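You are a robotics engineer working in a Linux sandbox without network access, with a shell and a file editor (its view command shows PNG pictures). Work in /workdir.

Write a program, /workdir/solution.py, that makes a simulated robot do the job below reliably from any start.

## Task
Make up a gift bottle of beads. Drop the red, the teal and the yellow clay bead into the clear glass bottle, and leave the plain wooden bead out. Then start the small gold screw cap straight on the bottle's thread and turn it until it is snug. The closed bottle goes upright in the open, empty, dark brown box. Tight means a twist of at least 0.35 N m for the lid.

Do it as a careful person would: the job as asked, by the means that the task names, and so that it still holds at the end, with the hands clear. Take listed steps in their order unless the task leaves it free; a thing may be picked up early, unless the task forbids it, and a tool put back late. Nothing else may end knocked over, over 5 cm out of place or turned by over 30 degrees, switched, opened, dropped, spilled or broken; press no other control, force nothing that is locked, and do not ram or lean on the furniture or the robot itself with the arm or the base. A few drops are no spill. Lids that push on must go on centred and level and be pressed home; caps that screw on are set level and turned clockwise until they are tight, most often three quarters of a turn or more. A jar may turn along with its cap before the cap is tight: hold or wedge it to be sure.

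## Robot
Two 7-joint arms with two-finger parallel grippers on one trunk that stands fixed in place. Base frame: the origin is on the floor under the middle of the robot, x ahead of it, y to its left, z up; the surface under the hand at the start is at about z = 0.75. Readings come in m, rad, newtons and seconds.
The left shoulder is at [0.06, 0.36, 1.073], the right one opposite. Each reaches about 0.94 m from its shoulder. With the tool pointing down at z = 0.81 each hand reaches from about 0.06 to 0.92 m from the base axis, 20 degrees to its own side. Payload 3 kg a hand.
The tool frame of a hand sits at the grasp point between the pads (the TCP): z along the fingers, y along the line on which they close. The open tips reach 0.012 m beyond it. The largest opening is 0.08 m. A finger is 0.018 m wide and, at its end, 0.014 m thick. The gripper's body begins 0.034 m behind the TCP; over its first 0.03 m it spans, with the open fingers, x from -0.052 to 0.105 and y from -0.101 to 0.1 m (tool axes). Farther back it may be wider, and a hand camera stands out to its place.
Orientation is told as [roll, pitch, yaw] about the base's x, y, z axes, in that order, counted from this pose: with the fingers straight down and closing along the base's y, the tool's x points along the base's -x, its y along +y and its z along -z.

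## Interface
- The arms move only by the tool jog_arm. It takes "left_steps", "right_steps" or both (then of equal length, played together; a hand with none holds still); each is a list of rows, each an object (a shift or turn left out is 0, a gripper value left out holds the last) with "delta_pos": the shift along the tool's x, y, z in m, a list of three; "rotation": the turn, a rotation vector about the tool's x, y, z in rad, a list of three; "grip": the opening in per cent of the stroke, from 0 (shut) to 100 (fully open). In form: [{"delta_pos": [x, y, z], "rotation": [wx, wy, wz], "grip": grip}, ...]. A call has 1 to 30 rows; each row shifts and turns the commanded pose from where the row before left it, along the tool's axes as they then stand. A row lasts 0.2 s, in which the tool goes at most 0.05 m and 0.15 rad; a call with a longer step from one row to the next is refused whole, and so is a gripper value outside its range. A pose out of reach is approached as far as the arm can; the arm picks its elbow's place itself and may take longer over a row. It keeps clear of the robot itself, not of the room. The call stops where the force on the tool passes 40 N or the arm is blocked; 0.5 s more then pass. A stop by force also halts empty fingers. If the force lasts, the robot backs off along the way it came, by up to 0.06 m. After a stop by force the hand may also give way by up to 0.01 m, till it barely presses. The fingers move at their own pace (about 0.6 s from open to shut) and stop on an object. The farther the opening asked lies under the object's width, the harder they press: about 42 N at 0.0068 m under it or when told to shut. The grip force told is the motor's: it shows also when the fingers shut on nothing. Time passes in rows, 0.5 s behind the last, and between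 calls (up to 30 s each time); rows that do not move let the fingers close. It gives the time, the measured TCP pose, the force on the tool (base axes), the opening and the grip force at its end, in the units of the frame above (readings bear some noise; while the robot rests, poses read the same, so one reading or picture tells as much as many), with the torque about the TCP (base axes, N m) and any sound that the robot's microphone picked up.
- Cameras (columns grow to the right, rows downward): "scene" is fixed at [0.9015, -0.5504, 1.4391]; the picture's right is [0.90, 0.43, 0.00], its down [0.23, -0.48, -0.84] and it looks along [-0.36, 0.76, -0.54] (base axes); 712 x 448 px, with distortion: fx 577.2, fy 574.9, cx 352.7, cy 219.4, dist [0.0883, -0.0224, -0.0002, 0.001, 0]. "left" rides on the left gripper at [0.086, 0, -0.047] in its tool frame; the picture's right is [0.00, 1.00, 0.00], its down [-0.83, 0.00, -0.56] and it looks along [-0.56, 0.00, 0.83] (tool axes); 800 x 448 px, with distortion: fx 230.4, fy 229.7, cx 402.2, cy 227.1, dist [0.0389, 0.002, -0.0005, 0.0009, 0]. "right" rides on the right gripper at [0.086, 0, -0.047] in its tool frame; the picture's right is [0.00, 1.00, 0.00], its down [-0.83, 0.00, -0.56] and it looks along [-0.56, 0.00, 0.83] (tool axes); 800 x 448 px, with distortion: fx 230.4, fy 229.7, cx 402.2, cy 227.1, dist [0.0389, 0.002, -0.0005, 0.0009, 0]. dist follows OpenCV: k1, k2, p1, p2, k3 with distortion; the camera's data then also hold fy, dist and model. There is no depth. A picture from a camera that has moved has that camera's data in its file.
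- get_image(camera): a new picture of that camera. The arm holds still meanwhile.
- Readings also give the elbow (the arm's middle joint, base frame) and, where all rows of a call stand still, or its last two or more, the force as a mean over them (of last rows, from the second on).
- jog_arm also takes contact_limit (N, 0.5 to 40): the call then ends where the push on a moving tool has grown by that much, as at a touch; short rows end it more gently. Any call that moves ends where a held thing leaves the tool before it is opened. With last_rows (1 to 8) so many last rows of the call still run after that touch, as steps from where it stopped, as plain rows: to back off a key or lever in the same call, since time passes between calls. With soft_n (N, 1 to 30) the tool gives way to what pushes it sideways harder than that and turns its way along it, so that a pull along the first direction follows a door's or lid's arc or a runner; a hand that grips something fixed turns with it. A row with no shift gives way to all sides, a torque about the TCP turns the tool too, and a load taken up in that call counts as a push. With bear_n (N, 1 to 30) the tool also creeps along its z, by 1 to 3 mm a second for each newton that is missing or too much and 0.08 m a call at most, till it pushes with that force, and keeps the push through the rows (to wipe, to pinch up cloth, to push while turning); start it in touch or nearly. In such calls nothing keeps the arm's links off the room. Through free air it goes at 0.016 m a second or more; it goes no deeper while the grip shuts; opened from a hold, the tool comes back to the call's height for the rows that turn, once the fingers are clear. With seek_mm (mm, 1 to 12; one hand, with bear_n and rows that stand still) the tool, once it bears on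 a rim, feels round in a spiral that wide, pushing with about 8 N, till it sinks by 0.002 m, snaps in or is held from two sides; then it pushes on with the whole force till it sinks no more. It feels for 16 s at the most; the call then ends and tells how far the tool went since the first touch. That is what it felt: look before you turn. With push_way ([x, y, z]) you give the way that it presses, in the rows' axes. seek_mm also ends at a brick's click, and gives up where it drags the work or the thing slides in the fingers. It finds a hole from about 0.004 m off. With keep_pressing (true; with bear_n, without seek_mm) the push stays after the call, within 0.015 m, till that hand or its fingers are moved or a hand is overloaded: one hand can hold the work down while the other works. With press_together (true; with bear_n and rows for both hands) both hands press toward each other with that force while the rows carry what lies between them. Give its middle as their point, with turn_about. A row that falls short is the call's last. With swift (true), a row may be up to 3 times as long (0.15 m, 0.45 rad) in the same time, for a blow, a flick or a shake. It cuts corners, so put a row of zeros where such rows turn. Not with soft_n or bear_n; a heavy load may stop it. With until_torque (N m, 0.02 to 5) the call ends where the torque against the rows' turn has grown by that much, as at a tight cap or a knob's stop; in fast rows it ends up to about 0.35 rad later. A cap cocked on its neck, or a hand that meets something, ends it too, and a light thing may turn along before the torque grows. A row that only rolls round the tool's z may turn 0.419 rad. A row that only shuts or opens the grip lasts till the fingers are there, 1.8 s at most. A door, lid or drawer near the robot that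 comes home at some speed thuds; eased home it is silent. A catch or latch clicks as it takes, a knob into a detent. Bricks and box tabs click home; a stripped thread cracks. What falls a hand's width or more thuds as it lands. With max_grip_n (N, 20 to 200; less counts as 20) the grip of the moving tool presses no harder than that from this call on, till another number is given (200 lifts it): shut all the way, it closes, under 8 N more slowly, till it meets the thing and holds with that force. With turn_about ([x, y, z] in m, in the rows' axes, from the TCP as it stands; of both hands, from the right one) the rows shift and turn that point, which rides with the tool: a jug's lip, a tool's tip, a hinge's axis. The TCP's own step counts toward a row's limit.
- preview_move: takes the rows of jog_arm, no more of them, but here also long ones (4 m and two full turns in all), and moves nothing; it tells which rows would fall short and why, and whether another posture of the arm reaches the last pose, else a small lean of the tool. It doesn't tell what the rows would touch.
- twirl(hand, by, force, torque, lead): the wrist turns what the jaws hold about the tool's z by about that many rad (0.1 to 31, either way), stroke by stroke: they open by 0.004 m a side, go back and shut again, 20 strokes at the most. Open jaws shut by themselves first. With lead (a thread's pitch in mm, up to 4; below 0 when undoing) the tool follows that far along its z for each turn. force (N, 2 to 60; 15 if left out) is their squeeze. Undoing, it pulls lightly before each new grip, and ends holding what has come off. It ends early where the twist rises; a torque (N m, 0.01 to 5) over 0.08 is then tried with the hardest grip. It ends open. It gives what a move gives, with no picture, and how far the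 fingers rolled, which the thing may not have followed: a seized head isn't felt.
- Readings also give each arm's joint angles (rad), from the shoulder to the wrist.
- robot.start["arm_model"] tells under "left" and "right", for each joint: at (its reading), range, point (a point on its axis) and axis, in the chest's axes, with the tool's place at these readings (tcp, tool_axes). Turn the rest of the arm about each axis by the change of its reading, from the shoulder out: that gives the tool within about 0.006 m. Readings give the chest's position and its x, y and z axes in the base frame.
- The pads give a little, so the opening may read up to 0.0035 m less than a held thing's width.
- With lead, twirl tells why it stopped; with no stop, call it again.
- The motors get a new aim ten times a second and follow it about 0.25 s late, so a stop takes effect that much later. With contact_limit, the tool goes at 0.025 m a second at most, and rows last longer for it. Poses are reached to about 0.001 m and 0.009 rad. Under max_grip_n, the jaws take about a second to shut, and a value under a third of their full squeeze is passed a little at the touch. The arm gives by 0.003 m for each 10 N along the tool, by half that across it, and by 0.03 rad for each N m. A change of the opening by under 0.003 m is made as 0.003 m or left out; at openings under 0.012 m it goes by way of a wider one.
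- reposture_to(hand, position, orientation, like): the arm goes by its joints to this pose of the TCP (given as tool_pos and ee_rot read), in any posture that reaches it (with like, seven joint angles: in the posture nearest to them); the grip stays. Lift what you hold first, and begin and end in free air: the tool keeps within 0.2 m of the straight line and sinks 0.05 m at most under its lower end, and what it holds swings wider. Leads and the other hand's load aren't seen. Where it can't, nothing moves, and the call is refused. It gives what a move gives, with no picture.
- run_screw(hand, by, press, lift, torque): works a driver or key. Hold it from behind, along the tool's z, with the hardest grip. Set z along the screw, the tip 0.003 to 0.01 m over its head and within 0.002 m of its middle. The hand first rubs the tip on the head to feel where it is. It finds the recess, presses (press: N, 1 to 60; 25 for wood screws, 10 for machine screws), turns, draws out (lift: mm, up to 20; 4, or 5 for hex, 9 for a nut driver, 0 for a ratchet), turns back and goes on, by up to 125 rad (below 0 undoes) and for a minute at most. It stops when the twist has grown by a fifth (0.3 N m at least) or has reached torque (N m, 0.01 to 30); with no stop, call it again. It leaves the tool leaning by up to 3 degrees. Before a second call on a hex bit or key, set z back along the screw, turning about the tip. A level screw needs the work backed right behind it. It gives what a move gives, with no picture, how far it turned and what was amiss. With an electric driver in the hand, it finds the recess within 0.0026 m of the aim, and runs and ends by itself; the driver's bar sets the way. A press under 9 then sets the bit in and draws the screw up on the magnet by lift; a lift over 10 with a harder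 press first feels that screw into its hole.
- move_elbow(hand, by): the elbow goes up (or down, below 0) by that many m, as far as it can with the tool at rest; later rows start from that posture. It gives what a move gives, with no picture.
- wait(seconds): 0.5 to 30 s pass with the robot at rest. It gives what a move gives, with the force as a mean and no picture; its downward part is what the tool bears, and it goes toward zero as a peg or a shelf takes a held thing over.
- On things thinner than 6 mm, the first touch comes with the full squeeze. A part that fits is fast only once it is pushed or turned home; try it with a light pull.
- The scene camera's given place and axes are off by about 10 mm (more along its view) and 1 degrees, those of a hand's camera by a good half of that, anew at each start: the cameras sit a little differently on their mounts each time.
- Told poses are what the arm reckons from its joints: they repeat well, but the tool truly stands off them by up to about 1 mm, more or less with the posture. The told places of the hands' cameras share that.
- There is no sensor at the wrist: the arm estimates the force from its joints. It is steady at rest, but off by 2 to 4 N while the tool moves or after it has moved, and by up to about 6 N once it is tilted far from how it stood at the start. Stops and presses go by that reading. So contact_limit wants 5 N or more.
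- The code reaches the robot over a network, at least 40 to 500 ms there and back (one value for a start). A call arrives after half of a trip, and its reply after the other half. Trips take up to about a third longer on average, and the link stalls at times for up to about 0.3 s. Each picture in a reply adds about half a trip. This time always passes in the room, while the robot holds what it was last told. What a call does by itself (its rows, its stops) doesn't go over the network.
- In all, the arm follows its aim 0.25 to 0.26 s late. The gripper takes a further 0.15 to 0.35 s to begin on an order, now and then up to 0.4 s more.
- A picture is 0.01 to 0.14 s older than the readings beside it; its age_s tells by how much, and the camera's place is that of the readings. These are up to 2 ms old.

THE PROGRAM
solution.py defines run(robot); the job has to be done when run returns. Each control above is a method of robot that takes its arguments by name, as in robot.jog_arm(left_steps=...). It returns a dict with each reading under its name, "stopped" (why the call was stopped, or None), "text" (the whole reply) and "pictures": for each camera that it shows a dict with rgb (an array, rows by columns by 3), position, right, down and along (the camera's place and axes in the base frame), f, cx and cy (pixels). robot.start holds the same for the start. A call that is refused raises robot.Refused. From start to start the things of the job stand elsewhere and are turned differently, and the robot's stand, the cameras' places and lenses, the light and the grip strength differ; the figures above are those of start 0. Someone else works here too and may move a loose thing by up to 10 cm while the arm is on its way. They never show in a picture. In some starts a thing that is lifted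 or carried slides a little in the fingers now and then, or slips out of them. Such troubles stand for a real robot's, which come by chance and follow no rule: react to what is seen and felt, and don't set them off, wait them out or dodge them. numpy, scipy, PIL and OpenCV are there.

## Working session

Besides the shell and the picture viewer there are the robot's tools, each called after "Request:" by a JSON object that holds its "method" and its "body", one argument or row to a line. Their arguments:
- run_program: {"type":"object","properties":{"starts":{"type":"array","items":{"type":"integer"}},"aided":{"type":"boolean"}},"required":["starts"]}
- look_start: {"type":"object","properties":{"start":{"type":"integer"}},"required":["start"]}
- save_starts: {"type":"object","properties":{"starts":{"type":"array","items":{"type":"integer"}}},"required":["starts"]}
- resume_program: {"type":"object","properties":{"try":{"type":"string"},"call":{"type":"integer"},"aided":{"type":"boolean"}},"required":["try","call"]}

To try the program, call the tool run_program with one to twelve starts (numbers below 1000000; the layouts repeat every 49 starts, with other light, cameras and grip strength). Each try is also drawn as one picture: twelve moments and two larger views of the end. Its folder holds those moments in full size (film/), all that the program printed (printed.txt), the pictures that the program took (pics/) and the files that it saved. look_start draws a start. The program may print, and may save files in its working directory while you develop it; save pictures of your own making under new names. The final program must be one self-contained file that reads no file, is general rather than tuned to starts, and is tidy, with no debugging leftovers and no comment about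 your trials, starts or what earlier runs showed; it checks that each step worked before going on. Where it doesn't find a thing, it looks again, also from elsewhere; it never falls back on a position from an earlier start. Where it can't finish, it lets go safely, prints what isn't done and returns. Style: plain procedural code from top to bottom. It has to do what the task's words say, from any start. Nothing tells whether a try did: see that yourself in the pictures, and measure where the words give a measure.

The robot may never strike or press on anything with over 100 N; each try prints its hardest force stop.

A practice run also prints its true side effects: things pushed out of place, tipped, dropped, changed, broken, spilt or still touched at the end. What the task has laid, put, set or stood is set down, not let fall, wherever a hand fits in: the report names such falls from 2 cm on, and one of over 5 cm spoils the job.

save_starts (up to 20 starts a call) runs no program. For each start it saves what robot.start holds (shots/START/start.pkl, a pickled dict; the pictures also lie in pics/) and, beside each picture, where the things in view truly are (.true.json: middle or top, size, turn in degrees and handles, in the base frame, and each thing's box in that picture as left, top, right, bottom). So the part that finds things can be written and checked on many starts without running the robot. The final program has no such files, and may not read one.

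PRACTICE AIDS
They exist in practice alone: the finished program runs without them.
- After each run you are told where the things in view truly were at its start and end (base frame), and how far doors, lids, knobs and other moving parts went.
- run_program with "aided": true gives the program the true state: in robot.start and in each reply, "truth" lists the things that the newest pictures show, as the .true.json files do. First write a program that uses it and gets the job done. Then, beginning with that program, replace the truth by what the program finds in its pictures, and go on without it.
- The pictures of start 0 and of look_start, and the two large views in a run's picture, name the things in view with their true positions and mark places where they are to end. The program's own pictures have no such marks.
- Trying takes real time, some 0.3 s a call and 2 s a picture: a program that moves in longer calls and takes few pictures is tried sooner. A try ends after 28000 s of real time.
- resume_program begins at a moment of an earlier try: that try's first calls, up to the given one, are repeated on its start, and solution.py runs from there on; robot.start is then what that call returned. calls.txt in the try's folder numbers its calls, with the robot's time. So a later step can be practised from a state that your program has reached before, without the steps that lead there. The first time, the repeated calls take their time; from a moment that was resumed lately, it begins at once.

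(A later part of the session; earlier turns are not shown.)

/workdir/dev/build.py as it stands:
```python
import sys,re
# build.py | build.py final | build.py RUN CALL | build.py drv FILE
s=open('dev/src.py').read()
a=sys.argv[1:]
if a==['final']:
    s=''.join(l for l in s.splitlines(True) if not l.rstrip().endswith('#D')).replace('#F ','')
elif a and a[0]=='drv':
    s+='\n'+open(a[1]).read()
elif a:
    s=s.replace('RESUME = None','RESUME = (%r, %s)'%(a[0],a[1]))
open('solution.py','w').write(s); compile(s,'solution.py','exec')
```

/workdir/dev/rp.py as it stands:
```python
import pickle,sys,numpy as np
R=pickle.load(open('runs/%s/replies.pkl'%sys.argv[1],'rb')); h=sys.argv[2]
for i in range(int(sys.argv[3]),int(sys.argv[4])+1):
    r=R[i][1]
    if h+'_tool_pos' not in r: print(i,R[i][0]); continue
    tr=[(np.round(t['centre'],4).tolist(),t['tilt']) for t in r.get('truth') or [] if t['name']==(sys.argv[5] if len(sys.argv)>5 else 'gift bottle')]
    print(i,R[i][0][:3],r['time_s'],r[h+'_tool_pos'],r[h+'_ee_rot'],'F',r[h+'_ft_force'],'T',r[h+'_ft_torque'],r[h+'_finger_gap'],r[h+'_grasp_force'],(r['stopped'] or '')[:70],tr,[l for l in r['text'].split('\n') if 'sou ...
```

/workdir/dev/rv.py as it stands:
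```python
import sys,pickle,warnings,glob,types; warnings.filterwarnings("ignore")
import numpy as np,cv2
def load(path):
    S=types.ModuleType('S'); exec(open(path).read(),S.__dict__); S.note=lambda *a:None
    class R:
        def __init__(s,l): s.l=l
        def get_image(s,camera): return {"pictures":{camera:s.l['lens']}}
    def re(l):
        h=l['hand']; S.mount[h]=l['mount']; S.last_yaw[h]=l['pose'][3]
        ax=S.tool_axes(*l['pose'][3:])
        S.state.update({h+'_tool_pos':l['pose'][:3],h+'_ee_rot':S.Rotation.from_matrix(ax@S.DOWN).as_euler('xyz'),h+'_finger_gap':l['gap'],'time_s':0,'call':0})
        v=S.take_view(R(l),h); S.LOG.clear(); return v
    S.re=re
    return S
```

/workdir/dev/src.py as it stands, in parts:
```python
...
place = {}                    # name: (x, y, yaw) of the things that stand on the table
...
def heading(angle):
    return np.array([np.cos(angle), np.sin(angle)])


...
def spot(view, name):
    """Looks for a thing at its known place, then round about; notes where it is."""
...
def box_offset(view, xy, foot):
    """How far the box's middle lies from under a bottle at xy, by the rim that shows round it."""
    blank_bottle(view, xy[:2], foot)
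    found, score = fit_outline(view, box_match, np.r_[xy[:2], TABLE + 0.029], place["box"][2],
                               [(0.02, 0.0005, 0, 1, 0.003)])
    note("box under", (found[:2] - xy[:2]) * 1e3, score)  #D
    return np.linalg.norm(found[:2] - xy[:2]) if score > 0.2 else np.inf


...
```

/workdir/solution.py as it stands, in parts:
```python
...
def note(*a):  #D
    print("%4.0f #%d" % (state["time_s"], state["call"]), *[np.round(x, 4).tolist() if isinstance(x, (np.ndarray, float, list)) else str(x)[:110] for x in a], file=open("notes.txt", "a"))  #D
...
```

```bash
cd /workdir && cat > dev/t11.py <<'E'
import sys,json; sys.path.insert(0,'dev')
from rv import *
S=load('dev/src.py')
last={}
S.note=lambda *a: last.update(a=a)
def test(l,xy,foot,box):
    S.place['box']=box; d=S.box_offset(S.re(l),np.array(xy),foot); return d*1e3,last['a'][2]
for f in sorted(glob.glob('runs/03[2367]_start*/log.pkl')+glob.glob('runs/040*/log.pkl')):
    L=pickle.load(open(f,'rb'))
    pre=[l for l in L if l['held'].get(l['hand'],[0])[0]=='closed bottle']
    if not pre or 'closed bottle' not in L[-1]['place']: continue
    p,e=pre[-1],L[-1]; b=e['place']['box']; across=S.heading(b[2]+np.pi/2)
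    out=[test(p,p['place']['box'][:2],0.75+0.044,p['place']['box']),test(e,e['place']['closed bottle'][:2],0.75,b)]
    # the same pictures with the bottle thought to be elsewhere: these must not pass
    neg=[test(e,e['place']['closed bottle'][:2]+k*across,0.75,b) for k in (0.03,-0.03,0.06)]+[test(p,p['place']['box'][:2]+k*across,0.794,b) for k in (0.012,-0.012,0.04)]
    print('%-13s'%f.split('/')[1][:12],' '.join('%4.1f/%.2f'%o for o in out),' | ',' '.join('%4.0f/%.2f'%o for o in neg))
# the try in which the box was dragged
L=pickle.load(open('runs/040_start30/log.pkl','rb')); l=dict(L[-1])
j=json.load(open('runs/039_start30/pics/253_left.json')); j['rgb']=cv2.imread('runs/039_start30/pics/253_left.png')[...,::-1]
l['lens']=j; S.place.update(l['place']); print('seen',S.spot(S.re(l),'closed bottle'),S.place['closed bottle'])
print('dragged',test(l,S.place['closed bottle'][:2],0.75,l['place']['box']))
E
python dev/t11.py
```

```text
032_start13    2.2/0.36  2.1/0.38  |   inf/0.19  inf/0.17   20/0.20   12/0.37   12/0.41  inf/0.17
032_start15    1.1/0.37  2.5/0.38  |    13/0.22   14/0.22  inf/0.16   13/0.40   11/0.40  inf/0.18
032_start16    1.1/0.35  2.9/0.37  |    25/0.24   24/0.34  inf/0.16   12/0.34   11/0.39   22/0.22
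032_start17    0.5/0.37  2.7/0.38  |   inf/0.17   27/0.34  inf/0.13   11/0.39   12/0.37  inf/0.19
032_start18    1.4/0.38  1.6/0.39  |    28/0.38   27/0.28  inf/0.15   12/0.38   11/0.41  inf/0.20
032_start19    2.1/0.36  2.7/0.38  |   inf/0.18  inf/0.19  inf/0.13   12/0.39   11/0.38  inf/0.18
032_start20    0.7/0.31  1.1/0.33  |    17/0.20  inf/0.18  inf/0.09   11/0.35   12/0.34  inf/0.16
032_start21    1.4/0.38  1.6/0.39  |    25/0.32  inf/0.20  inf/0.16   11/0.41   12/0.41  inf/0.16
033_start14    1.6/0.39  2.2/0.39  |    22/0.25    5/0.22  inf/0.15   11/0.40   12/0.43   23/0.20
033_start22    2.0/0.34  3.6/0.37  |   inf/0.20  inf/0.19  inf/0.14   11/0.34   12/0.38  inf/0.15
033_start23    2.5/0.33  2.5/0.38  |   inf/0.18   12/0.20  inf/0.15   12/0.35   12/0.36  inf/0.17
033_start24    1.5/0.37  4.7/0.39  |    26/0.21  inf/0.19  inf/0.16   11/0.40   10/0.39   23/0.21
033_start25    0.7/0.38  2.9/0.39  |    22/0.22   23/0.25  inf/0.14   11/0.40   11/0.42   13/0.20
033_start26    1.0/0.32  3.2/0.35  |   inf/0.17   25/0.31  inf/0.15   13/0.36   12/0.35  inf/0.17
033_start27    1.1/0.31  4.9/0.37  |   inf/0.16  inf/0.19  inf/0.17   11/0.34   12/0.34  inf/0.18
033_start28    2.1/0.33  1.8/0.34  |   inf/0.17  inf/0.18  inf/0.14   12/0.36   11/0.36  inf/0.18
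033_start29    1.1/0.47  1.5/0.47  |    20/0.22  inf/0.19  inf/0.14   12/0.51   12/0.32  inf/0.18
036_start103   0.7/0.35  0.7/0.35  |   inf/0.19  inf/0.19  inf/0.09   12/0.36   13/0.43  inf/0.17
036_start107   2.1/0.34  2.5/0.35  |   inf/0.18  inf/0.17  inf/0.14   13/0.34   11/0.39  inf/0.20
036_start49    1.8/0.32  2.7/0.35  |   inf/0.17  inf/0.19  inf/0.11   12/0.37   10/0.33   20/0.20
036_start50    2.5/0.37  2.5/0.38  |   inf/0.19  inf/0.19  inf/0.15   12/0.41   11/0.39   19/0.20
036_start51    1.1/0.36  4.7/0.38  |   inf/0.16   26/0.26  inf/0.13   11/0.38   13/0.37   23/0.20
036_start52    1.1/0.36  1.5/0.38  |    24/0.27  inf/0.19  inf/0.16   12/0.39   12/0.38   24/0.22
036_start54    2.2/0.35  2.0/0.35  |   inf/0.19  inf/0.20  inf/0.14   11/0.36   12/0.41  inf/0.17
036_start56    2.0/0.35  3.2/0.35  |   inf/0.18  inf/0.20  inf/0.13   13/0.40   11/0.35   15/0.21
036_start58    1.6/0.32  3.0/0.34  |   inf/0.18  inf/0.17  inf/0.18   13/0.32   10/0.34  inf/0.16
036_start63    1.1/0.37  2.5/0.39  |    24/0.21   23/0.22  inf/0.15   13/0.37   11/0.40  inf/0.17
036_start65    1.8/0.34  2.1/0.35  |    25/0.20   24/0.23  inf/0.15   12/0.36   11/0.38   24/0.21
036_start76    1.6/0.36  2.0/0.38  |   inf/0.19   20/0.20  inf/0.15   13/0.39   11/0.38  inf/0.17
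037_start110   1.1/0.38  0.7/0.40  |    26/0.23   28/0.36  inf/0.14   13/0.39   12/0.42   24/0.21
037_start115   0.0/0.35  3.0/0.37  |    24/0.20   17/0.24  inf/0.15   12/0.39   12/0.37  inf/0.19
037_start120   1.8/0.33  1.8/0.34  |   inf/0.19  inf/0.19  inf/0.13   11/0.34   13/0.37  inf/0.20
037_start124   0.7/0.36  2.0/0.37  |    22/0.21   24/0.23  inf/0.15   11/0.38   12/0.37    7/0.20
037_start149   1.1/0.35  1.5/0.38  |    18/0.22   23/0.24  inf/0.13   11/0.40   11/0.38  inf/0.19
037_start167   1.5/0.30  1.6/0.33  |   inf/0.16  inf/0.18  inf/0.12   13/0.30   12/0.33  inf/0.19
040_start30    0.5/0.34  1.1/0.35  |   inf/0.20  inf/0.18  inf/0.12   12/0.35   13/0.36  inf/0.20
seen True [0.64695 0.21885 0.     ]
dragged (np.float64(3.354101966251388), 0.3766973912715912)
```

```bash
cd /workdir && grep -H "box under" runs/*/notes.txt | awk '{print $NF, $1}' | sort -n | head -12; echo; grep -h "box under" runs/*/notes.txt | wc -l; grep -H "grasp closed" runs/*/notes.txt | grep -v " 0.0\] gap" | cut -c1-150 | head
```

```text
0.2829 runs/030_start9/notes.txt:
0.3 runs/037_start167/notes.txt:
0.3026 runs/030_start9/notes.txt:
0.311 runs/033_start27/notes.txt:
0.3122 runs/032_start20/notes.txt:
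0.3125 runs/033_start27/notes.txt:
0.314 runs/032_start20/notes.txt:
0.3167 runs/036_start49/notes.txt:
0.318 runs/036_start58/notes.txt:
0.3192 runs/033_start26/notes.txt:
0.3237 runs/033_start26/notes.txt:
0.3283 runs/033_start28/notes.txt:

96
runs/030_start8/notes.txt: 302 #197 grasp closed bottle left [0.6664, -0.0677, 0.8745, -1.265, 0.1] gap 0.0391 F 32.6
runs/033_start25/notes.txt: 373 #209 grasp closed bottle left [0.6359, -0.1142, 0.875, 0.34, 0.2] gap 0.0394 F 36.1
runs/033_start29/notes.txt: 296 #186 grasp closed bottle left [0.5643, -0.0399, 0.8745, -0.7649, 0.1] gap 0.0396 F 43.2
runs/034_start29/notes.txt: 473 #253 grasp closed bottle left [0.5653, -0.0406, 0.8745, -0.7649, 0.1] gap 0.0396 F 42.7
```

```bash
cd /workdir && sed -i 's/if score > 0.2 else np.inf/if score > 0.25 else np.inf/' dev/src.py && python - <<'E'
import pickle,glob,numpy as np
# how far do things move in calls that only open the fingers?
n=0
for f in sorted(glob.glob('runs/0[34]*_start*/replies.pkl')):
    R=[r for r in pickle.load(open(f,'rb')) if r[1].get('left_finger_gap') is not None]
    for k,((_,a),(_,b)) in enumerate(zip(R,R[1:])):
        for h in ('left','right'):
            if a[h+'_grasp_force']>15 and b[h+'_finger_gap']-a[h+'_finger_gap']>0.008 and a.get('truth') and b.get('truth'):
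                n+=1
                for name in ('gift bottle','lid'):
                    p=[t for t in a['truth'] if t['name']==name]; q=[t for t in b['truth'] if t['name']==name]
                    if p and q and np.linalg.norm((np.array(p[0]['centre'])-q[0]['centre'])[:2])>0.0035:
                        print(f.split('/')[1],'t %.0f'%b['time_s'],h,name,'gap %.3f->%.3f'%(a[h+'_finger_gap'],b[h+'_finger_gap']),np.round((np.array(q[0]['centre'])-p[0]['centre'])*1e3),'tilt',p[0]['tilt'],q[0]['tilt'])
print(n,'releases')
E
python dev/rp.py 037_start110 right 184 192 | cut -c1-260
```

```text
030_start10 t 390 right gift bottle gap 0.065->0.080 [-7.  2.  0.] tilt 0 1
030_start10 t 390 right lid gap 0.065->0.080 [-7.  2.  0.] tilt 0 1
030_start12 t 297 right gift bottle gap 0.065->0.080 [ 6. -6.  0.] tilt 0 0
030_start12 t 297 right lid gap 0.065->0.080 [ 6. -6.  0.] tilt 0 0
030_start7 t 82 right gift bottle gap 0.034->0.054 [ 4. -4. -2.] tilt 5 0
030_start7 t 237 left lid gap 0.038->0.060 [-2. -3.  0.] tilt 0 0
032_start14 t 89 left gift bottle gap 0.034->0.053 [-6.  9. -3.] tilt 9 0
032_start15 t 303 right gift bottle gap 0.065->0.080 [-7.  2.  0.] tilt 0 0
032_start15 t 303 right lid gap 0.065->0.080 [-7.  2.  0.] tilt 0 0
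032_start16 t 381 left gift bottle gap 0.039->0.066 [-4.  2.  0.] tilt 1 0
032_start16 t 381 left lid gap 0.039->0.066 [-4.  2. -1.] tilt 1 0
033_start22 t 333 right gift bottle gap 0.065->0.080 [ 7. -5.  0.] tilt 1 0
033_start22 t 333 right lid gap 0.065->0.080 [ 6. -6.  0.] tilt 1 0
035_start24 t 366 left gift bottle gap 0.039->0.072 [-15. -46. -54.] tilt 40 90
035_start24 t 366 left lid gap 0.039->0.072 [ -25.  -66. -100.] tilt 40 90
035_start24 t 489 right gift bottle gap 0.063->0.080 [-9. -2.  0.] tilt 2 1
035_start24 t 489 right lid gap 0.063->0.080 [-8. -2.  0.] tilt 2 1
036_start56 t 296 right gift bottle gap 0.063->0.080 [ 5. -7.  0.] tilt 0 0
036_start56 t 296 right lid gap 0.063->0.080 [ 4. -7.  0.] tilt 0 0
036_start63 t 263 left lid gap 0.000->0.052 [-42. -27. -13.] tilt 50 180
037_start110 t 309 right gift bottle gap 0.065->0.080 [ 6. -6.  0.] tilt 1 0
037_start110 t 309 right lid gap 0.065->0.080 [ 5. -6. -1.] tilt 1 0
037_start124 t 308 right gift bottle gap 0.065->0.080 [-8. -1.  0.] tilt 1 1
037_start124 t 308 right lid gap 0.065->0.080 [-8.  0.  0.] tilt 1 1
473 releases
184 jog 310.6 [0.5898, -0.1721, 0.8057] [-0.241, 1.546, -2.204] F [1.1, 1.6, 0.3] T [-0.11, 0.2, -0.04] 0.0796 0.1  [([0.61, -0.143, 0.814], 0)] []
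185 jog 312.6 [0.5659, -0.2278, 1.0002] [0.044, 1.545, -1.915] F [0.2, 0.5, -0.2] T [-0.13, 0.19, -0.15] 0.0796 0.0  [([0.61, -0.143, 0.814], 0)] []
186 jog 316.9 [0.4505, -0.3992, 1.0989] [-0.002, -0.004, 0.007] F [0.3, -0.6, -1.0] T [0.03, 0.03, -0.1] 0.0796 0.0  [([0.61, -0.143, 0.814], 0)] []
187 jog 317.7 [0.4495, -0.4002, 1.1002] [-0.002, -0.004, -0.007] F [0.5, -0.9, -0.6] T [0.09, 0.04, -0.05] 0.0796 0.1  [([0.61, -0.143, 0.814], 0)] []
188 jog 318.6 [0.4507, -0.3998, 1.1003] [0.005, 0.002, 0.003] F [0.1, -1.4, -1.1] T [0.15, -0.05, 0.02] 0.0796 0.1  [([0.61, -0.143, 0.814], 0)] []
189 jog 319.9 [0.4505, -0.3999, 1.1003] [0.005, 0.002, 0.002] F [-0.2, -1.2, -1.0] T [0.14, -0.09, 0.02] 0.0796 0.1  [([0.61, -0.143, 0.814], 0)] []
190 jog 321.9 [0.4505, -0.4, 1.1002] [0.005, 0.002, 0.002] F [0.3, -0.3, -1.4] T [0.01, 0.01, -0.04] 0.0796 0.0  [([0.61, -0.143, 0.814], 0)] []
191 get_image
192 jog 323.9 [0.4505, -0.4, 1.1002] [0.005, 0.002, 0.002] F [0.1, -0.3, -1.4] T [0.01, 0.0, -0.02] 0.0796 0.2  [([0.61, -0.143, 0.814], 0)] []
```

```bash
cd /workdir && python dev/build.py final && awk 'length>100{print NR": "length}' solution.py; grep -c "truth\|pickle\|note(\|#D\|#F\|open(" solution.py; diff dev/final_039.py solution.py; cp solution.py dev/final_043.py
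```

```text
0
1105,1111c1105,1110
< def box_is_under(robot, hand, foot):
<     """Whether the near part of the box's rim shows in its place, round the bottle."""
<     view = take_view(robot, hand)
<     blank_bottle(view, pose(hand)[:2], foot)
<     found, score = fit_outline(view, box_match, np.r_[place["box"][:2], TABLE + 0.029],
<                                place["box"][2], [(0.008, 0.0005, 0, 1, 0.003)])
<     return score > 0.2 and np.linalg.norm(found[:2] - place["box"][:2]) < 0.007
---
> def box_offset(view, xy, foot):
>     """How far the box's middle lies from under a bottle at xy, by the rim that shows round it."""
>     blank_bottle(view, xy[:2], foot)
>     found, score = fit_outline(view, box_match, np.r_[xy[:2], TABLE + 0.029], place["box"][2],
>                                [(0.02, 0.0005, 0, 1, 0.003)])
>     return np.linalg.norm(found[:2] - xy[:2]) if score > 0.25 else np.inf
1120,1121c1119,1121
<                 and reach(robot, hand, at_height(goal, lift), pace=0.02)
<                 and hand in held and (shift or box_is_under(robot, hand, TABLE + HIGH_LIFT))):
---
>                 and reach(robot, hand, at_height(goal, lift), pace=0.02) and hand in held):
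>             return False
>         if not shift and box_offset(take_view(robot, hand), goal, TABLE + HIGH_LIFT) > 0.007:
1125c1125
<             release(robot, hand, 0.066)
---
>             release(robot, hand, 0.05)            # no wider, as a finger may drag the cap along
1132a1133
>     open_to(robot, hand, GRASP[name][1])
1134c1135,1136
<             and distance_to("box", place[name]) == 0 and box_is_under(robot, hand, TABLE))
---
>             and distance_to("box", place[name]) == 0
>             and box_offset(take_view(robot, hand), place[name], TABLE) < 0.018)
```

Request:
{"method": "run_program", "body": {
  "starts": [79,83,85,40,41,42,43,44,45,46,47,48]
}}

```text
start 79: the program ran to its end; ended at 349 s after 210 calls; force stops 0; side effects: none; picture: runs/043_start79/film.png
truly, at the start (base frame, m): clay bead middle [0.657, -0.123, 0.758], turned -131.0 degrees; gift bottle middle [0.62, 0.037, 0.814], turned 145.0 degrees; clay bead middle [0.78, -0.149, 0.758], turned 159.0 degrees; clay bead middle [0.705, -0.191, 0.758], turned -83.0 degrees; kraft gift box inside top [0.633, 0.223, 0.752], turned -97.0 degrees; kraft gift box middle [0.633, 0.223, 0.765], turned -97.0 degrees; wood bead middle [0.64, -0.38, 0.758], turned 0.0 degrees; lid middle [0.72, 0.0, 0.758], turned 0.0 degrees; wooden plaque middle [0.865, 0.115, 0.756], turned -90.0 degrees; separated paint bottle middle [0.945, 0.15, 0.8], turned -90.0 degrees
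truly, at the end (base frame, m): clay bead middle [0.617, 0.232, 0.764], turned 165.0 degrees; gift bottle middle [0.634, 0.224, 0.816], turned 139.0 degrees; clay bead middle [0.63, 0.207, 0.764], turned 85.0 degrees; clay bead middle [0.648, 0.215, 0.766], turned 104.0 degrees; kraft gift box inside top [0.633, 0.223, 0.752], turned -97.0 degrees; lid middle [0.634, 0.224, 0.875], turned -67.0 degrees; wood bead middle [0.64, -0.38, 0.758], turned 0.0 degrees; kraft gift box middle [0.633, 0.223, 0.765], turned -97.0 degrees
done

start 83: the program ran to its end; ended at 558 s after 327 calls; force stops 0; side effects: none; picture: runs/043_start83/film.png
truly, at the start (base frame, m): clay bead middle [0.59, -0.102, 0.758], turned -93.0 degrees; gift bottle middle [0.747, -0.024, 0.814], turned 90.0 degrees; clay bead middle [0.605, -0.24, 0.758], turned 144.0 degrees; clay bead middle [0.65, -0.142, 0.758], turned -108.0 degrees; kraft gift box inside top [0.692, 0.382, 0.752], turned 4.0 degrees; wood bead middle [0.59, -0.33, 0.758], turned 0.0 degrees; lid middle [0.67, 0.05, 0.758], turned 0.0 degrees; badge back middle [0.82, -0.16, 0.753], turned -90.0 degrees; plain card middle [0.85, -0.27, 0.75], turned -90.0 degrees; gift tag middle [0.83, -0.395, 0.751], turned -90.0 degrees
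truly, at the end (base frame, m): clay bead middle [0.704, 0.39, 0.766], turned 72.0 degrees; gift bottle middle [0.69, 0.382, 0.816], turned 90.0 degrees; clay bead middle [0.675, 0.387, 0.766], turned 4.0 degrees; clay bead middle [0.696, 0.37, 0.766], turned 171.0 degrees; kraft gift box inside top [0.692, 0.382, 0.752], turned 4.0 degrees; lid middle [0.69, 0.382, 0.875], turned -169.0 degrees; wood bead middle [0.59, -0.33, 0.758], turned 0.0 degrees; kraft gift box middle [0.692, 0.382, 0.765], turned 4.0 degrees
truly, parts that move: glue gun trigger slides from 0 (shut) to 14 (open) mm: -0 at the start, -0 to -0 on the way, -0 at the end; resin lamp start button slides from 0 (shut) to 2 (open) mm: -0 at the start, -0 to -0 on the way, -0 at the end
done

start 85: the program ran to its end; ended at 928 s after 533 calls; force stops 0; side effects: none; picture: runs/043_start85/film.png
truly, at the start (base frame, m): clay bead middle [0.612, -0.204, 0.758], turned -22.0 degrees; gift bottle middle [0.762, -0.201, 0.814], turned 113.0 degrees; clay bead middle [0.64, -0.005, 0.758], turned -164.0 degrees; clay bead middle [0.773, -0.301, 0.758], turned 25.0 degrees; kraft gift box inside top [0.607, 0.106, 0.752], turned 99.0 degrees; kraft gift box middle [0.607, 0.106, 0.765], turned 99.0 degrees; lid middle [0.72, 0.0, 0.758], turned 0.0 degrees; wooden plaque middle [0.865, 0.115, 0.756], turned -90.0 degrees; separated paint bottle middle [0.945, 0.15, 0.8], turned -90.0 degrees
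truly, at the end (base frame, m): clay bead middle [0.627, 0.109, 0.764], turned -128.0 degrees; gift bottle middle [0.609, 0.107, 0.816], turned 113.0 degrees; clay bead middle [0.602, 0.123, 0.764], turned 95.0 degrees; clay bead middle [0.608, 0.09, 0.766], turned 24.0 degrees; kraft gift box inside top [0.607, 0.106, 0.752], turned 99.0 degrees; wood bead middle [0.64, -0.38, 0.758], turned 0.0 degrees; lid middle [0.609, 0.107, 0.875], turned 15.0 degrees
done

start 40: the program ran to its end; ended at 346 s after 211 calls; force stops 0; side effects: none; picture: runs/043_start40/film.png
truly, at the start (base frame, m): clay bead middle [0.557, -0.182, 0.758], turned -120.0 degrees; gift bottle middle [0.735, -0.169, 0.814], turned -76.0 degrees; clay bead middle [0.637, -0.098, 0.758], turned 147.0 degrees; clay bead middle [0.749, -0.397, 0.758], turned 30.0 degrees; kraft gift box inside top [0.572, 0.336, 0.752], turned 27.0 degrees; wood bead middle [0.59, -0.38, 0.758], turned 0.0 degrees; kraft gift box middle [0.572, 0.336, 0.765], turned 27.0 degrees
truly, at the end (base frame, m): clay bead middle [0.569, 0.322, 0.764], turned -86.0 degrees; gift bottle middle [0.57, 0.334, 0.816], turned -77.0 degrees; clay bead middle [0.572, 0.352, 0.764], turned -162.0 degrees; clay bead middle [0.588, 0.332, 0.766], turned 178.0 degrees; kraft gift box inside top [0.572, 0.336, 0.752], turned 27.0 degrees; lid middle [0.57, 0.334, 0.875], turned -64.0 degrees; kraft gift box middle [0.572, 0.336, 0.765], turned 27.0 degrees; wood bead middle [0.59, -0.38, 0.758], turned 0.0 degrees
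truly, parts that move: paint shaker power switch turns from -7 (shut) to 7 (open) degrees: -7 at the start, -7 to -7 on the way, -7 at the end; roller embosser plate slides from 0 (shut) to 250 (open) mm: 0 at the start, 0 to 0 on the way, 0 at the end; roller embosser folder turns from 0 (shut) to 110 (open) degrees: -0 at the start, -0 to -0 on the way, -0 at the end
done

start 41: the program ran to its end; ended at 415 s after 261 calls; force stops 0; side effects: none; picture: runs/043_start41/film.png
truly, at the start (base frame, m): clay bead middle [0.597, -0.147, 0.758], turned 161.0 degrees; gift bottle middle [0.708, -0.357, 0.814], turned -132.0 degrees; clay bead middle [0.709, -0.223, 0.758], turned -155.0 degrees; clay bead middle [0.615, -0.294, 0.758], turned -163.0 degrees; kraft gift box inside top [0.644, 0.094, 0.752], turned -88.0 degrees; wood bead middle [0.59, -0.38, 0.758], turned 0.0 degrees; kraft gift box middle [0.644, 0.094, 0.765], turned -88.0 degrees; lid middle [0.67, 0.0, 0.758], turned 0.0 degrees; wooden plaque middle [0.815, 0.115, 0.756], turned -90.0 degrees
truly, at the end (base frame, m): clay bead middle [0.633, 0.086, 0.764], turned 92.0 degrees; gift bottle middle [0.647, 0.095, 0.816], turned -135.0 degrees; clay bead middle [0.659, 0.088, 0.766], turned -43.0 degrees; clay bead middle [0.642, 0.107, 0.764], turned -11.0 degrees; kraft gift box inside top [0.645, 0.094, 0.752], turned -88.0 degrees; wood bead middle [0.59, -0.38, 0.758], turned 0.0 degrees; lid middle [0.647, 0.095, 0.875], turned -170.0 degrees
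truly, parts that move: paint shaker power switch turns from -7 (shut) to 7 (open) degrees: -7 at the start, -7 to -7 on the way, -7 at the end; roller embosser plate slides from 0 (shut) to 250 (open) mm: 0 at the start, 0 to 0 on the way, 0 at the end; roller embosser folder turns from 0 (shut) to 110 (open) degrees: -0 at the start, -0 to -0 on the way, -0 at the end
done

start 42: the program ran to its end; ended at 465 s after 322 calls; force stops 0; side effects: none; picture: runs/043_start42/film.png
truly, at the start (base frame, m): clay bead middle [0.611, 0.088, 0.758], turned -139.0 degrees; gift bottle middle [0.607, -0.256, 0.814], turned -133.0 degrees; clay bead middle [0.583, -0.061, 0.758], turned 9.0 degrees; clay bead middle [0.708, -0.467, 0.758], turned -128.0 degrees; kraft gift box inside top [0.587, 0.188, 0.752], turned 88.0 degrees; wood bead middle [0.59, -0.38, 0.758], turned 0.0 degrees; kraft gift box middle [0.587, 0.188, 0.765], turned 88.0 degrees; lid middle [0.67, 0.0, 0.758], turned 0.0 degrees
truly, at the end (base frame, m): clay bead middle [0.599, 0.2, 0.764], turned 68.0 degrees; gift bottle middle [0.589, 0.189, 0.816], turned -131.0 degrees; clay bead middle [0.573, 0.189, 0.766], turned 67.0 degrees; clay bead middle [0.591, 0.171, 0.766], turned -63.0 degrees; kraft gift box inside top [0.587, 0.188, 0.752], turned 88.0 degrees; lid middle [0.589, 0.189, 0.875], turned 73.0 degrees; wood bead middle [0.59, -0.38, 0.758], turned 0.0 degrees; kraft gift box middle [0.587, 0.188, 0.765], turned 88.0 degrees
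truly, parts that move: paint shaker power switch turns from -7 (shut) to 7 (open) degrees: -7 at the start, -7 to -7 on the way, -7 at the end; roller embosser folder turns from 0 (shut) to 110 (open) degrees: -0 at the start, -0 to -0 on the way, -0 at the end; roller embosser plate slides from 0 (shut) to 250 (open) mm: 0 at the start, 0 to 0 on the way, 0 at the end; roller embosser roller bearing slides from 0 (shut) to 5 (open) mm: -0 at the start, -0 to -0 on the way, -0 at the end; roller embosser roller turns from 0 (shut) to 360 (open) degrees: -0 at the start, -0 to -0 on the way, -0 at the end
done

start 43: the program ran to its end; ended at 382 s after 204 calls; force stops 0; side effects: none; picture: runs/043_start43/film.png
truly, at the start (base frame, m): clay bead middle [0.758, -0.141, 0.758], turned 91.0 degrees; gift bottle middle [0.582, 0.043, 0.814], turned -113.0 degrees; clay bead middle [0.557, -0.053, 0.758], turned -109.0 degrees; clay bead middle [0.72, -0.07, 0.758], turned -76.0 degrees; kraft gift box inside top [0.788, 0.306, 0.752], turned -62.0 degrees; kraft gift box middle [0.788, 0.306, 0.765], turned -62.0 degrees; wood bead middle [0.59, -0.33, 0.758], turned 0.0 degrees; filled resin mould middle [0.82, 0.42, 0.758], turned -90.0 degrees
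truly, at the end (base frame, m): clay bead middle [0.77, 0.305, 0.764], turned -80.0 degrees; gift bottle middle [0.788, 0.307, 0.816], turned -115.0 degrees; clay bead middle [0.805, 0.302, 0.766], turned 133.0 degrees; clay bead middle [0.791, 0.318, 0.764], turned 70.0 degrees; kraft gift box inside top [0.788, 0.306, 0.752], turned -62.0 degrees; wood bead middle [0.59, -0.33, 0.758], turned 0.0 degrees; lid middle [0.788, 0.307, 0.875], turned 77.0 degrees
truly, parts that move: glue gun trigger slides from 0 (shut) to 14 (open) mm: -0 at the start, -0 to -0 on the way, -0 at the end; resin lamp start button slides from 0 (shut) to 2 (open) mm: -0 at the start, -0 to -0 on the way, -0 at the end; paint shaker power switch turns from -7 (shut) to 7 (open) degrees: -7 at the start, -7 to -7 on the way, -7 at the end
done

start 44: the program ran to its end; ended at 347 s after 211 calls; force stops 0; side effects: none; picture: runs/043_start44/film.png
truly, at the start (base frame, m): clay bead middle [0.702, 0.044, 0.758], turned -56.0 degrees; gift bottle middle [0.554, 0.125, 0.814], turned -84.0 degrees; clay bead middle [0.602, -0.378, 0.758], turned 106.0 degrees; clay bead middle [0.673, -0.425, 0.758], turned -126.0 degrees; kraft gift box inside top [0.725, 0.452, 0.752], turned 64.0 degrees; wood bead middle [0.59, -0.28, 0.758], turned 0.0 degrees
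truly, at the end (base frame, m): clay bead middle [0.714, 0.435, 0.764], turned -25.0 degrees; gift bottle middle [0.725, 0.449, 0.816], turned -83.0 degrees; clay bead middle [0.716, 0.465, 0.764], turned -67.0 degrees; clay bead middle [0.741, 0.441, 0.764], turned -94.0 degrees; kraft gift box inside top [0.725, 0.452, 0.752], turned 64.0 degrees; lid middle [0.725, 0.449, 0.875], turned 85.0 degrees; wood bead middle [0.59, -0.28, 0.758], turned 0.0 degrees; kraft gift box middle [0.725, 0.452, 0.765], turned 64.0 degrees
truly, parts that move: glue gun trigger slides from 0 (shut) to 14 (open) mm: -0 at the start, -0 to -0 on the way, -0 at the end; roller embosser folder turns from 0 (shut) to 110 (open) degrees: -0 at the start, -0 to -0 on the way, -0 at the end; roller embosser plate slides from 0 (shut) to 250 (open) mm: 0 at the start, 0 to 0 on the way, 0 at the end; roller embosser roller bearing slides from 0 (shut) to 5 (open) mm: -0 at the start, -0 to -0 on the way, -0 at the end; roller embosser roller turns from 0 (shut) to 360 (open) degrees: -0 at the start, -0 to -0 on the way, -0 at the end; resin lamp start button slides from 0 (shut) to 2 (open) mm: -0 at the start, -0 to -0 on the way, -0 at the end; resin lamp power switch turns from -7 (shut) to 7 (open) degrees: -7 at the start, -7 to -7 on the way, -7 at the end
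done

start 45: the program ran to its end; ended at 463 s after 310 calls; force stops 0; side effects: gift bottle tipped; kraft box was pushed out of place; gift bottle was dropped, not set down; picture: runs/043_start45/film.png
truly, at the start (base frame, m): clay bead middle [0.583, -0.109, 0.758], turned 126.0 degrees; gift bottle middle [0.725, -0.22, 0.814], turned -83.0 degrees; clay bead middle [0.617, -0.289, 0.758], turned 135.0 degrees; clay bead middle [0.527, -0.106, 0.758], turned -168.0 degrees; kraft gift box inside top [0.647, 0.2, 0.752], turned 3.0 degrees; kraft gift box middle [0.647, 0.2, 0.765], turned 3.0 degrees; wood bead middle [0.59, -0.33, 0.758], turned 0.0 degrees; lid middle [0.67, 0.05, 0.758], turned 0.0 degrees
truly, at the end (base frame, m): clay bead middle [0.868, 0.348, 0.764], turned 27.0 degrees; gift bottle middle [0.887, 0.3, 0.782], turned -162.0 degrees; clay bead middle [0.869, 0.326, 0.764], turned 94.0 degrees; clay bead middle [0.879, 0.298, 0.763], turned 101.0 degrees; kraft gift box inside top [0.61, 0.238, 0.752], turned 7.0 degrees; wood bead middle [0.59, -0.33, 0.758], turned 0.0 degrees; kraft gift box middle [0.61, 0.238, 0.765], turned 7.0 degrees
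truly, parts that move: glue gun trigger slides from 0 (shut) to 14 (open) mm: -0 at the start, -0 to -0 on the way, -0 at the end; paint shaker power switch turns from -7 (shut) to 7 (open) degrees: -7 at the start, -7 to -7 on the way, -7 at the end
stopped, because the closed bottle is nowhere to be seen; not done: bottle into the box

start 46: the program ran to its end; ended at 828 s after 462 calls; force stops 0; side effects: none; picture: runs/043_start46/film.png
truly, at the start (base frame, m): clay bead middle [0.742, 0.115, 0.758], turned 65.0 degrees; gift bottle middle [0.709, -0.214, 0.814], turned -132.0 degrees; clay bead middle [0.818, -0.3, 0.758], turned 40.0 degrees; clay bead middle [0.821, -0.024, 0.758], turned 123.0 degrees; kraft gift box inside top [0.599, 0.19, 0.752], turned 73.0 degrees; wood bead middle [0.64, -0.33, 0.758], turned 0.0 degrees; kraft gift box middle [0.599, 0.19, 0.765], turned 73.0 degrees
truly, at the end (base frame, m): clay bead middle [0.582, 0.196, 0.764], turned 92.0 degrees; gift bottle middle [0.6, 0.192, 0.816], turned -128.0 degrees; clay bead middle [0.613, 0.181, 0.764], turned -126.0 degrees; clay bead middle [0.613, 0.204, 0.766], turned 38.0 degrees; kraft gift box inside top [0.599, 0.19, 0.752], turned 73.0 degrees; lid middle [0.6, 0.192, 0.875], turned 99.0 degrees; wood bead middle [0.64, -0.33, 0.758], turned 0.0 degrees; kraft gift box middle [0.599, 0.19, 0.765], turned 73.0 degrees
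truly, parts that move: roller embosser plate slides from 0 (shut) to 250 (open) mm: 0 at the start, 0 to 0 on the way, 0 at the end
done

start 47: the program ran to its end; ended at 670 s after 425 calls; force stops 0; side effects: none; picture: runs/043_start47/film.png
truly, at the start (base frame, m): clay bead middle [0.817, -0.066, 0.758], turned 93.0 degrees; gift bottle middle [0.704, -0.14, 0.814], turned 14.0 degrees; clay bead middle [0.639, -0.399, 0.758], turned 104.0 degrees; clay bead middle [0.7, -0.338, 0.758], turned -16.0 degrees; kraft gift box inside top [0.643, 0.371, 0.752], turned -25.0 degrees; lid middle [0.72, 0.05, 0.758], turned 0.0 degrees; kraft gift box middle [0.643, 0.371, 0.765], turned -25.0 degrees; wooden plaque middle [0.865, 0.165, 0.756], turned -90.0 degrees; wood bead middle [0.64, -0.33, 0.758], turned 0.0 degrees; separated paint bottle middle [0.945, 0.2, 0.8], turned -90.0 degrees
truly, at the end (base frame, m): clay bead middle [0.63, 0.37, 0.764], turned 72.0 degrees; gift bottle middle [0.642, 0.37, 0.816], turned 14.0 degrees; clay bead middle [0.658, 0.367, 0.766], turned 102.0 degrees; clay bead middle [0.641, 0.388, 0.766], turned -168.0 degrees; kraft gift box inside top [0.643, 0.371, 0.752], turned -25.0 degrees; lid middle [0.642, 0.37, 0.875], turned -16.0 degrees; kraft gift box middle [0.643, 0.371, 0.765], turned -25.0 degrees; wood bead middle [0.64, -0.33, 0.758], turned 0.0 degrees
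truly, parts that move: glue gun base power switch turns from -7 (shut) to 7 (open) degrees: -7 at the start, -7 to -7 on the way, -7 at the end; roller embosser folder turns from 0 (shut) to 110 (open) degrees: -0 at the start, -0 to -0 on the way, -0 at the end; roller embosser plate slides from 0 (shut) to 250 (open) mm: 0 at the start, 0 to 0 on the way, 0 at the end
done

start 48: the program ran to its end; ended at 370 s after 243 calls; force stops 0; side effects: none; picture: runs/043_start48/film.png
truly, at the start (base frame, m): clay bead middle [0.73, -0.146, 0.758], turned -149.0 degrees; gift bottle middle [0.646, -0.271, 0.814], turned 47.0 degrees; clay bead middle [0.569, -0.345, 0.758], turned -131.0 degrees; clay bead middle [0.608, -0.179, 0.758], turned 64.0 degrees; kraft gift box inside top [0.588, 0.244, 0.752], turned 79.0 degrees; wood bead middle [0.59, -0.38, 0.758], turned 0.0 degrees
truly, at the end (base frame, m): clay bead middle [0.6, 0.228, 0.766], turned -142.0 degrees; gift bottle middle [0.588, 0.244, 0.816], turned 44.0 degrees; clay bead middle [0.596, 0.25, 0.764], turned -117.0 degrees; clay bead middle [0.573, 0.249, 0.766], turned 79.0 degrees; kraft gift box inside top [0.588, 0.244, 0.752], turned 79.0 degrees; lid middle [0.588, 0.244, 0.875], turned -76.0 degrees; wood bead middle [0.59, -0.38, 0.758], turned 0.0 degrees; kraft gift box middle [0.588, 0.244, 0.765], turned 79.0 degrees
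truly, parts that move: paint shaker power switch turns from -7 (shut) to 7 (open) degrees: -7 at the start, -7 to -7 on the way, -7 at the end
done
```

View /workdir/runs/043_start45/film.png

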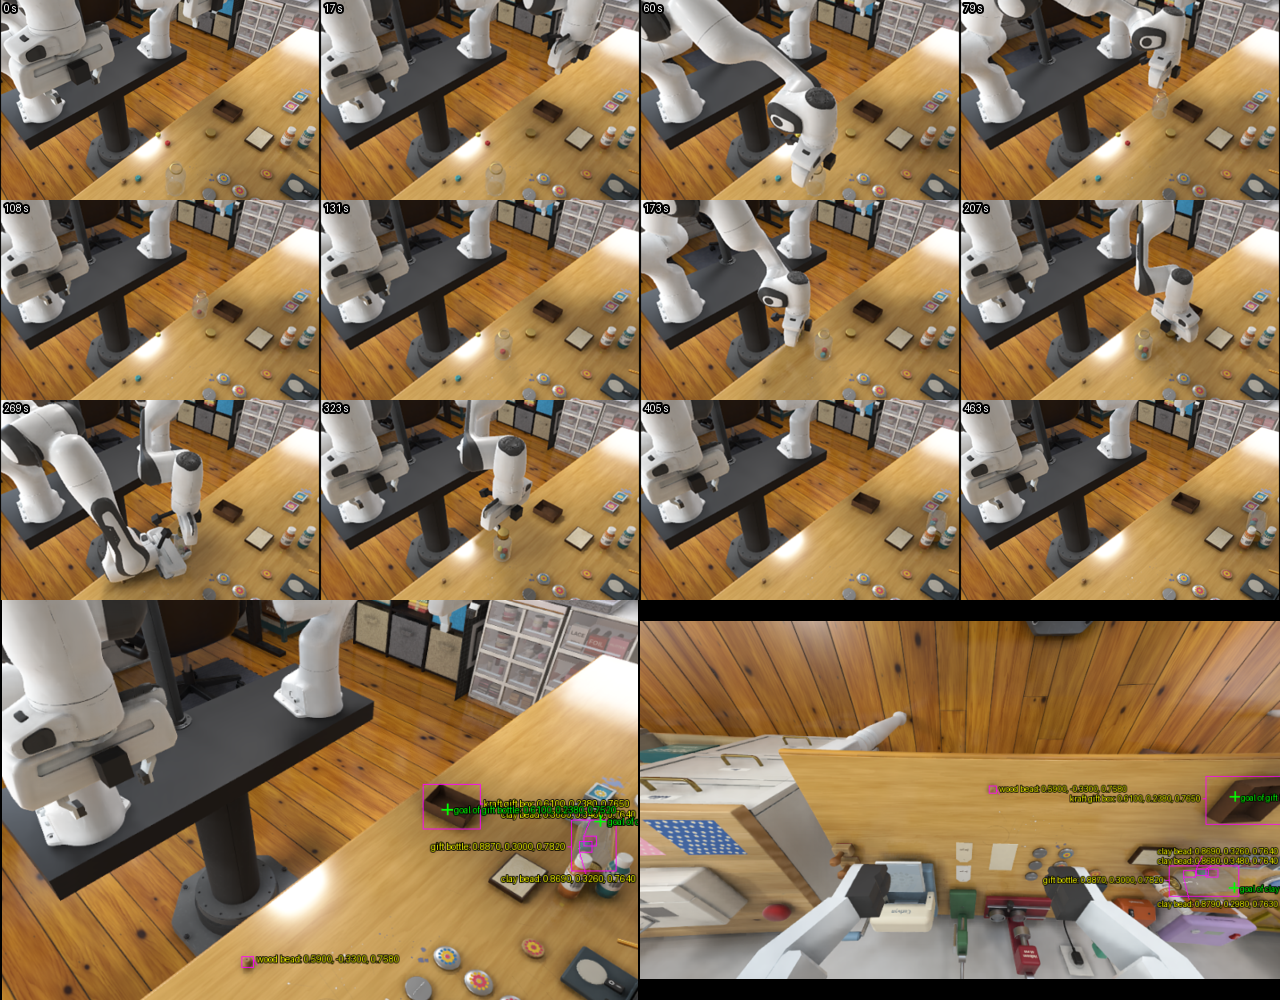

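```bash
cd /workdir && cmp solution.py dev/final_043.py && awk '{printf "%s:%s%s ", $1, $2, ($4=="get_image"?"*":"")}' runs/043_start45/calls.txt | cut -d' ' -f185-250; ls runs/043_start45/pics | grep png | tr '\n' ' '
```

```text
185:305.6 186:307.0 187:308.9 188:313.1 189:313.9 190:314.6 191:316.0 192:317.2 193:317.9 194:318.7 195:318.8* 196:320.6 197:322.8 198:323.6 199:324.3 200:324.4* 201:325.2 202:328.0 203:329.8 204:331.4 205:335.1 206:335.9 207:336.7 208:336.7* 209:339.5 210:340.8 211:342.0 212:343.4 213:343.4* 214:344.7 215:345.5 216:345.6* 217:346.7 218:347.5 219:348.3 220:348.4* 221:349.9 222:350.6 223:350.7* 224:352.2 225:353.4 226:353.5* 227:354.9 228:355.0* 229:356.2 230:356.3* 231:357.6 232:357.7* 233:359.1 234:359.2* 235:360.5 236:362.0 237:362.8 238:363.6 239:363.6* 240:365.7 241:366.4 242:366.5* 243:369.7 244:370.5 245:371.2 246:371.3* 247:373.4 248:373.4* 249:375.1 250:375.8
000_left.png 000_right.png 000_scene.png 005_left.png 010_left.png 012_left.png 017_left.png 020_left.png 027_right.png 029_right.png 033_right.png 035_right.png 037_right.png 041_right.png 060_right.png 065_right.png 073_right.png 076_right.png 081_right.png 088_left.png 100_left.png 108_right.png 119_right.png 122_right.png 126_right.png 131_right.png 140_right.png 142_right.png 147_right.png 151_right.png 159_left.png 184_right.png 190_left.png 225_left.png 231_left.png 239_left.png 245_left.png 248_left.png 252_left.png 255_left.png 258_left.png 260_left.png 262_left.png 264_left.png 267_left.png 272_left.png 275_left.png 279_left.png 281_left.png 285_left.png 292_right.png 294_right.png 296_right.png 298_right.png 301_right.png 307_left.png 309_left.png 311_left.png 315_left.png 319_left.png 327_right.png 329_right.png 333_right.png 337_right.png 341_right.png 
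```

```bash
cd /workdir && python - <<'E'
import cv2,json,numpy as np
ids=[225,231,239,245,248,258]
T=[]
for i in ids:
    im=cv2.imread('runs/043_start45/pics/%03d_left.png'%i); j=json.load(open('runs/043_start45/pics/%03d_left.json'%i))
    print(i,j['position'],j['along'])
    im=im[20:440,150:650].copy(); cv2.putText(im,str(i),(5,20),0,0.7,(0,255,0),2); T.append(im)
cv2.imwrite('dev/m.png',np.vstack([np.hstack(T[:3]),np.hstack(T[3:])]))
E
cat > solution.py <<'E'
import numpy as np
def show(r, tag):
    print(tag, [r.get("left_" + k) for k in ("tool_pos", "ee_rot", "ft_force", "ft_torque", "finger_gap", "grasp_force")], r.get("stopped"),
          [(t["name"][-3:], np.round(t["centre"], 4).tolist(), t["tilt"]) for t in r.get("truth") or [] if t["name"] in ("lid", "gift bottle", "kraft gift box")])
def run(robot):
    show(robot.start, "start")
    show(robot.get_image(camera="left"), "pic")
E
```

```text
225 [0.5622, 0.1983, 0.9774] [0.5606, 0.0152, -0.8279]
231 [0.5643, -0.1011, 0.978] [0.561, 0.0151, -0.8278]
239 [0.56, 0.2002, 0.9644] [0.5662, 0.0161, -0.8241]
245 [0.5609, 0.1986, 0.9769] [0.5615, 0.0171, -0.8273]
248 [0.5603, 0.1981, 1.0576] [0.5612, 0.0171, -0.8276]
258 [0.5607, 0.1978, 0.9781] [0.5628, 0.0216, -0.8263]
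```

View /workdir/dev/m.png

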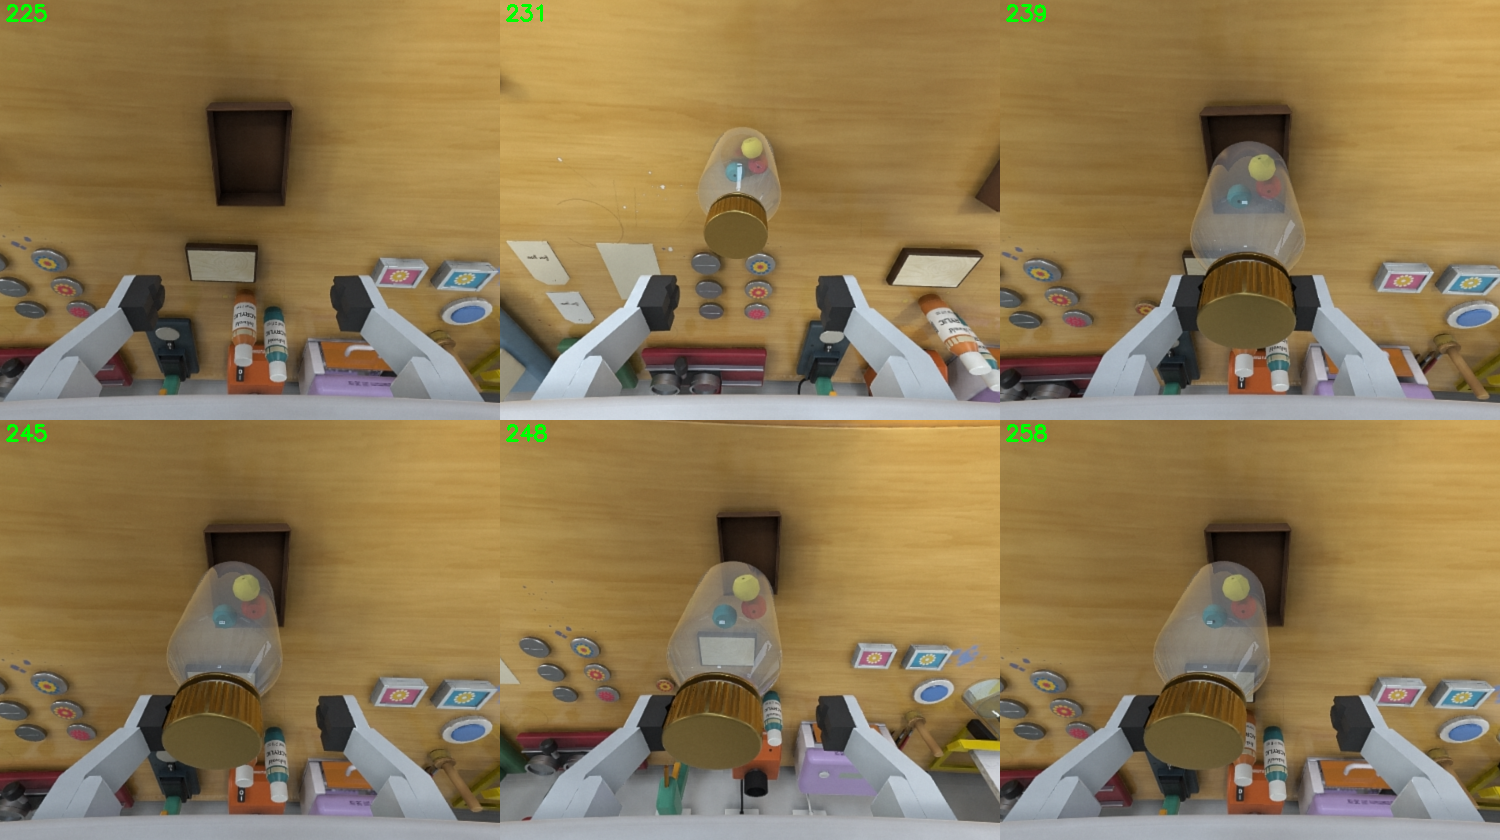

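```bash
cd /workdir && cat > solution.py <<'E'
import numpy as np
def show(r, tag):
    print(tag, [r.get("left_" + k) for k in ("tool_pos", "ee_rot", "ft_force", "finger_gap", "grasp_force")], (r.get("stopped") or "")[:20],
          [(t["name"][-3:], np.round(t["centre"], 4).tolist(), t["tilt"]) for t in r.get("truth") or [] if t["name"] in ("lid", "gift bottle", "kraft gift box")])
def run(robot):
    show(robot.start, "start")
    robot.get_image(camera="left")
    show(robot.jog_arm(left_steps=[{"grip": 0.05 / 0.0008}, {}]), "open")
    for i in range(3):
        show(robot.jog_arm(left_steps=[{"delta_pos": [0, 0, -0.004]}]), "up")
    show(robot.jog_arm(left_steps=[{"delta_pos": [0, 0, 0.004]}] * 3), "down")
    for a in (0.3, -0.6, 0.3):
        show(robot.jog_arm(left_steps=[{"rotation": [0, 0, a / 4]}] * 4), "roll")
    show(robot.jog_arm(left_steps=[{"delta_pos": [0, 0, -0.004]}] * 3), "up")
E
```

```text
(no output)
```

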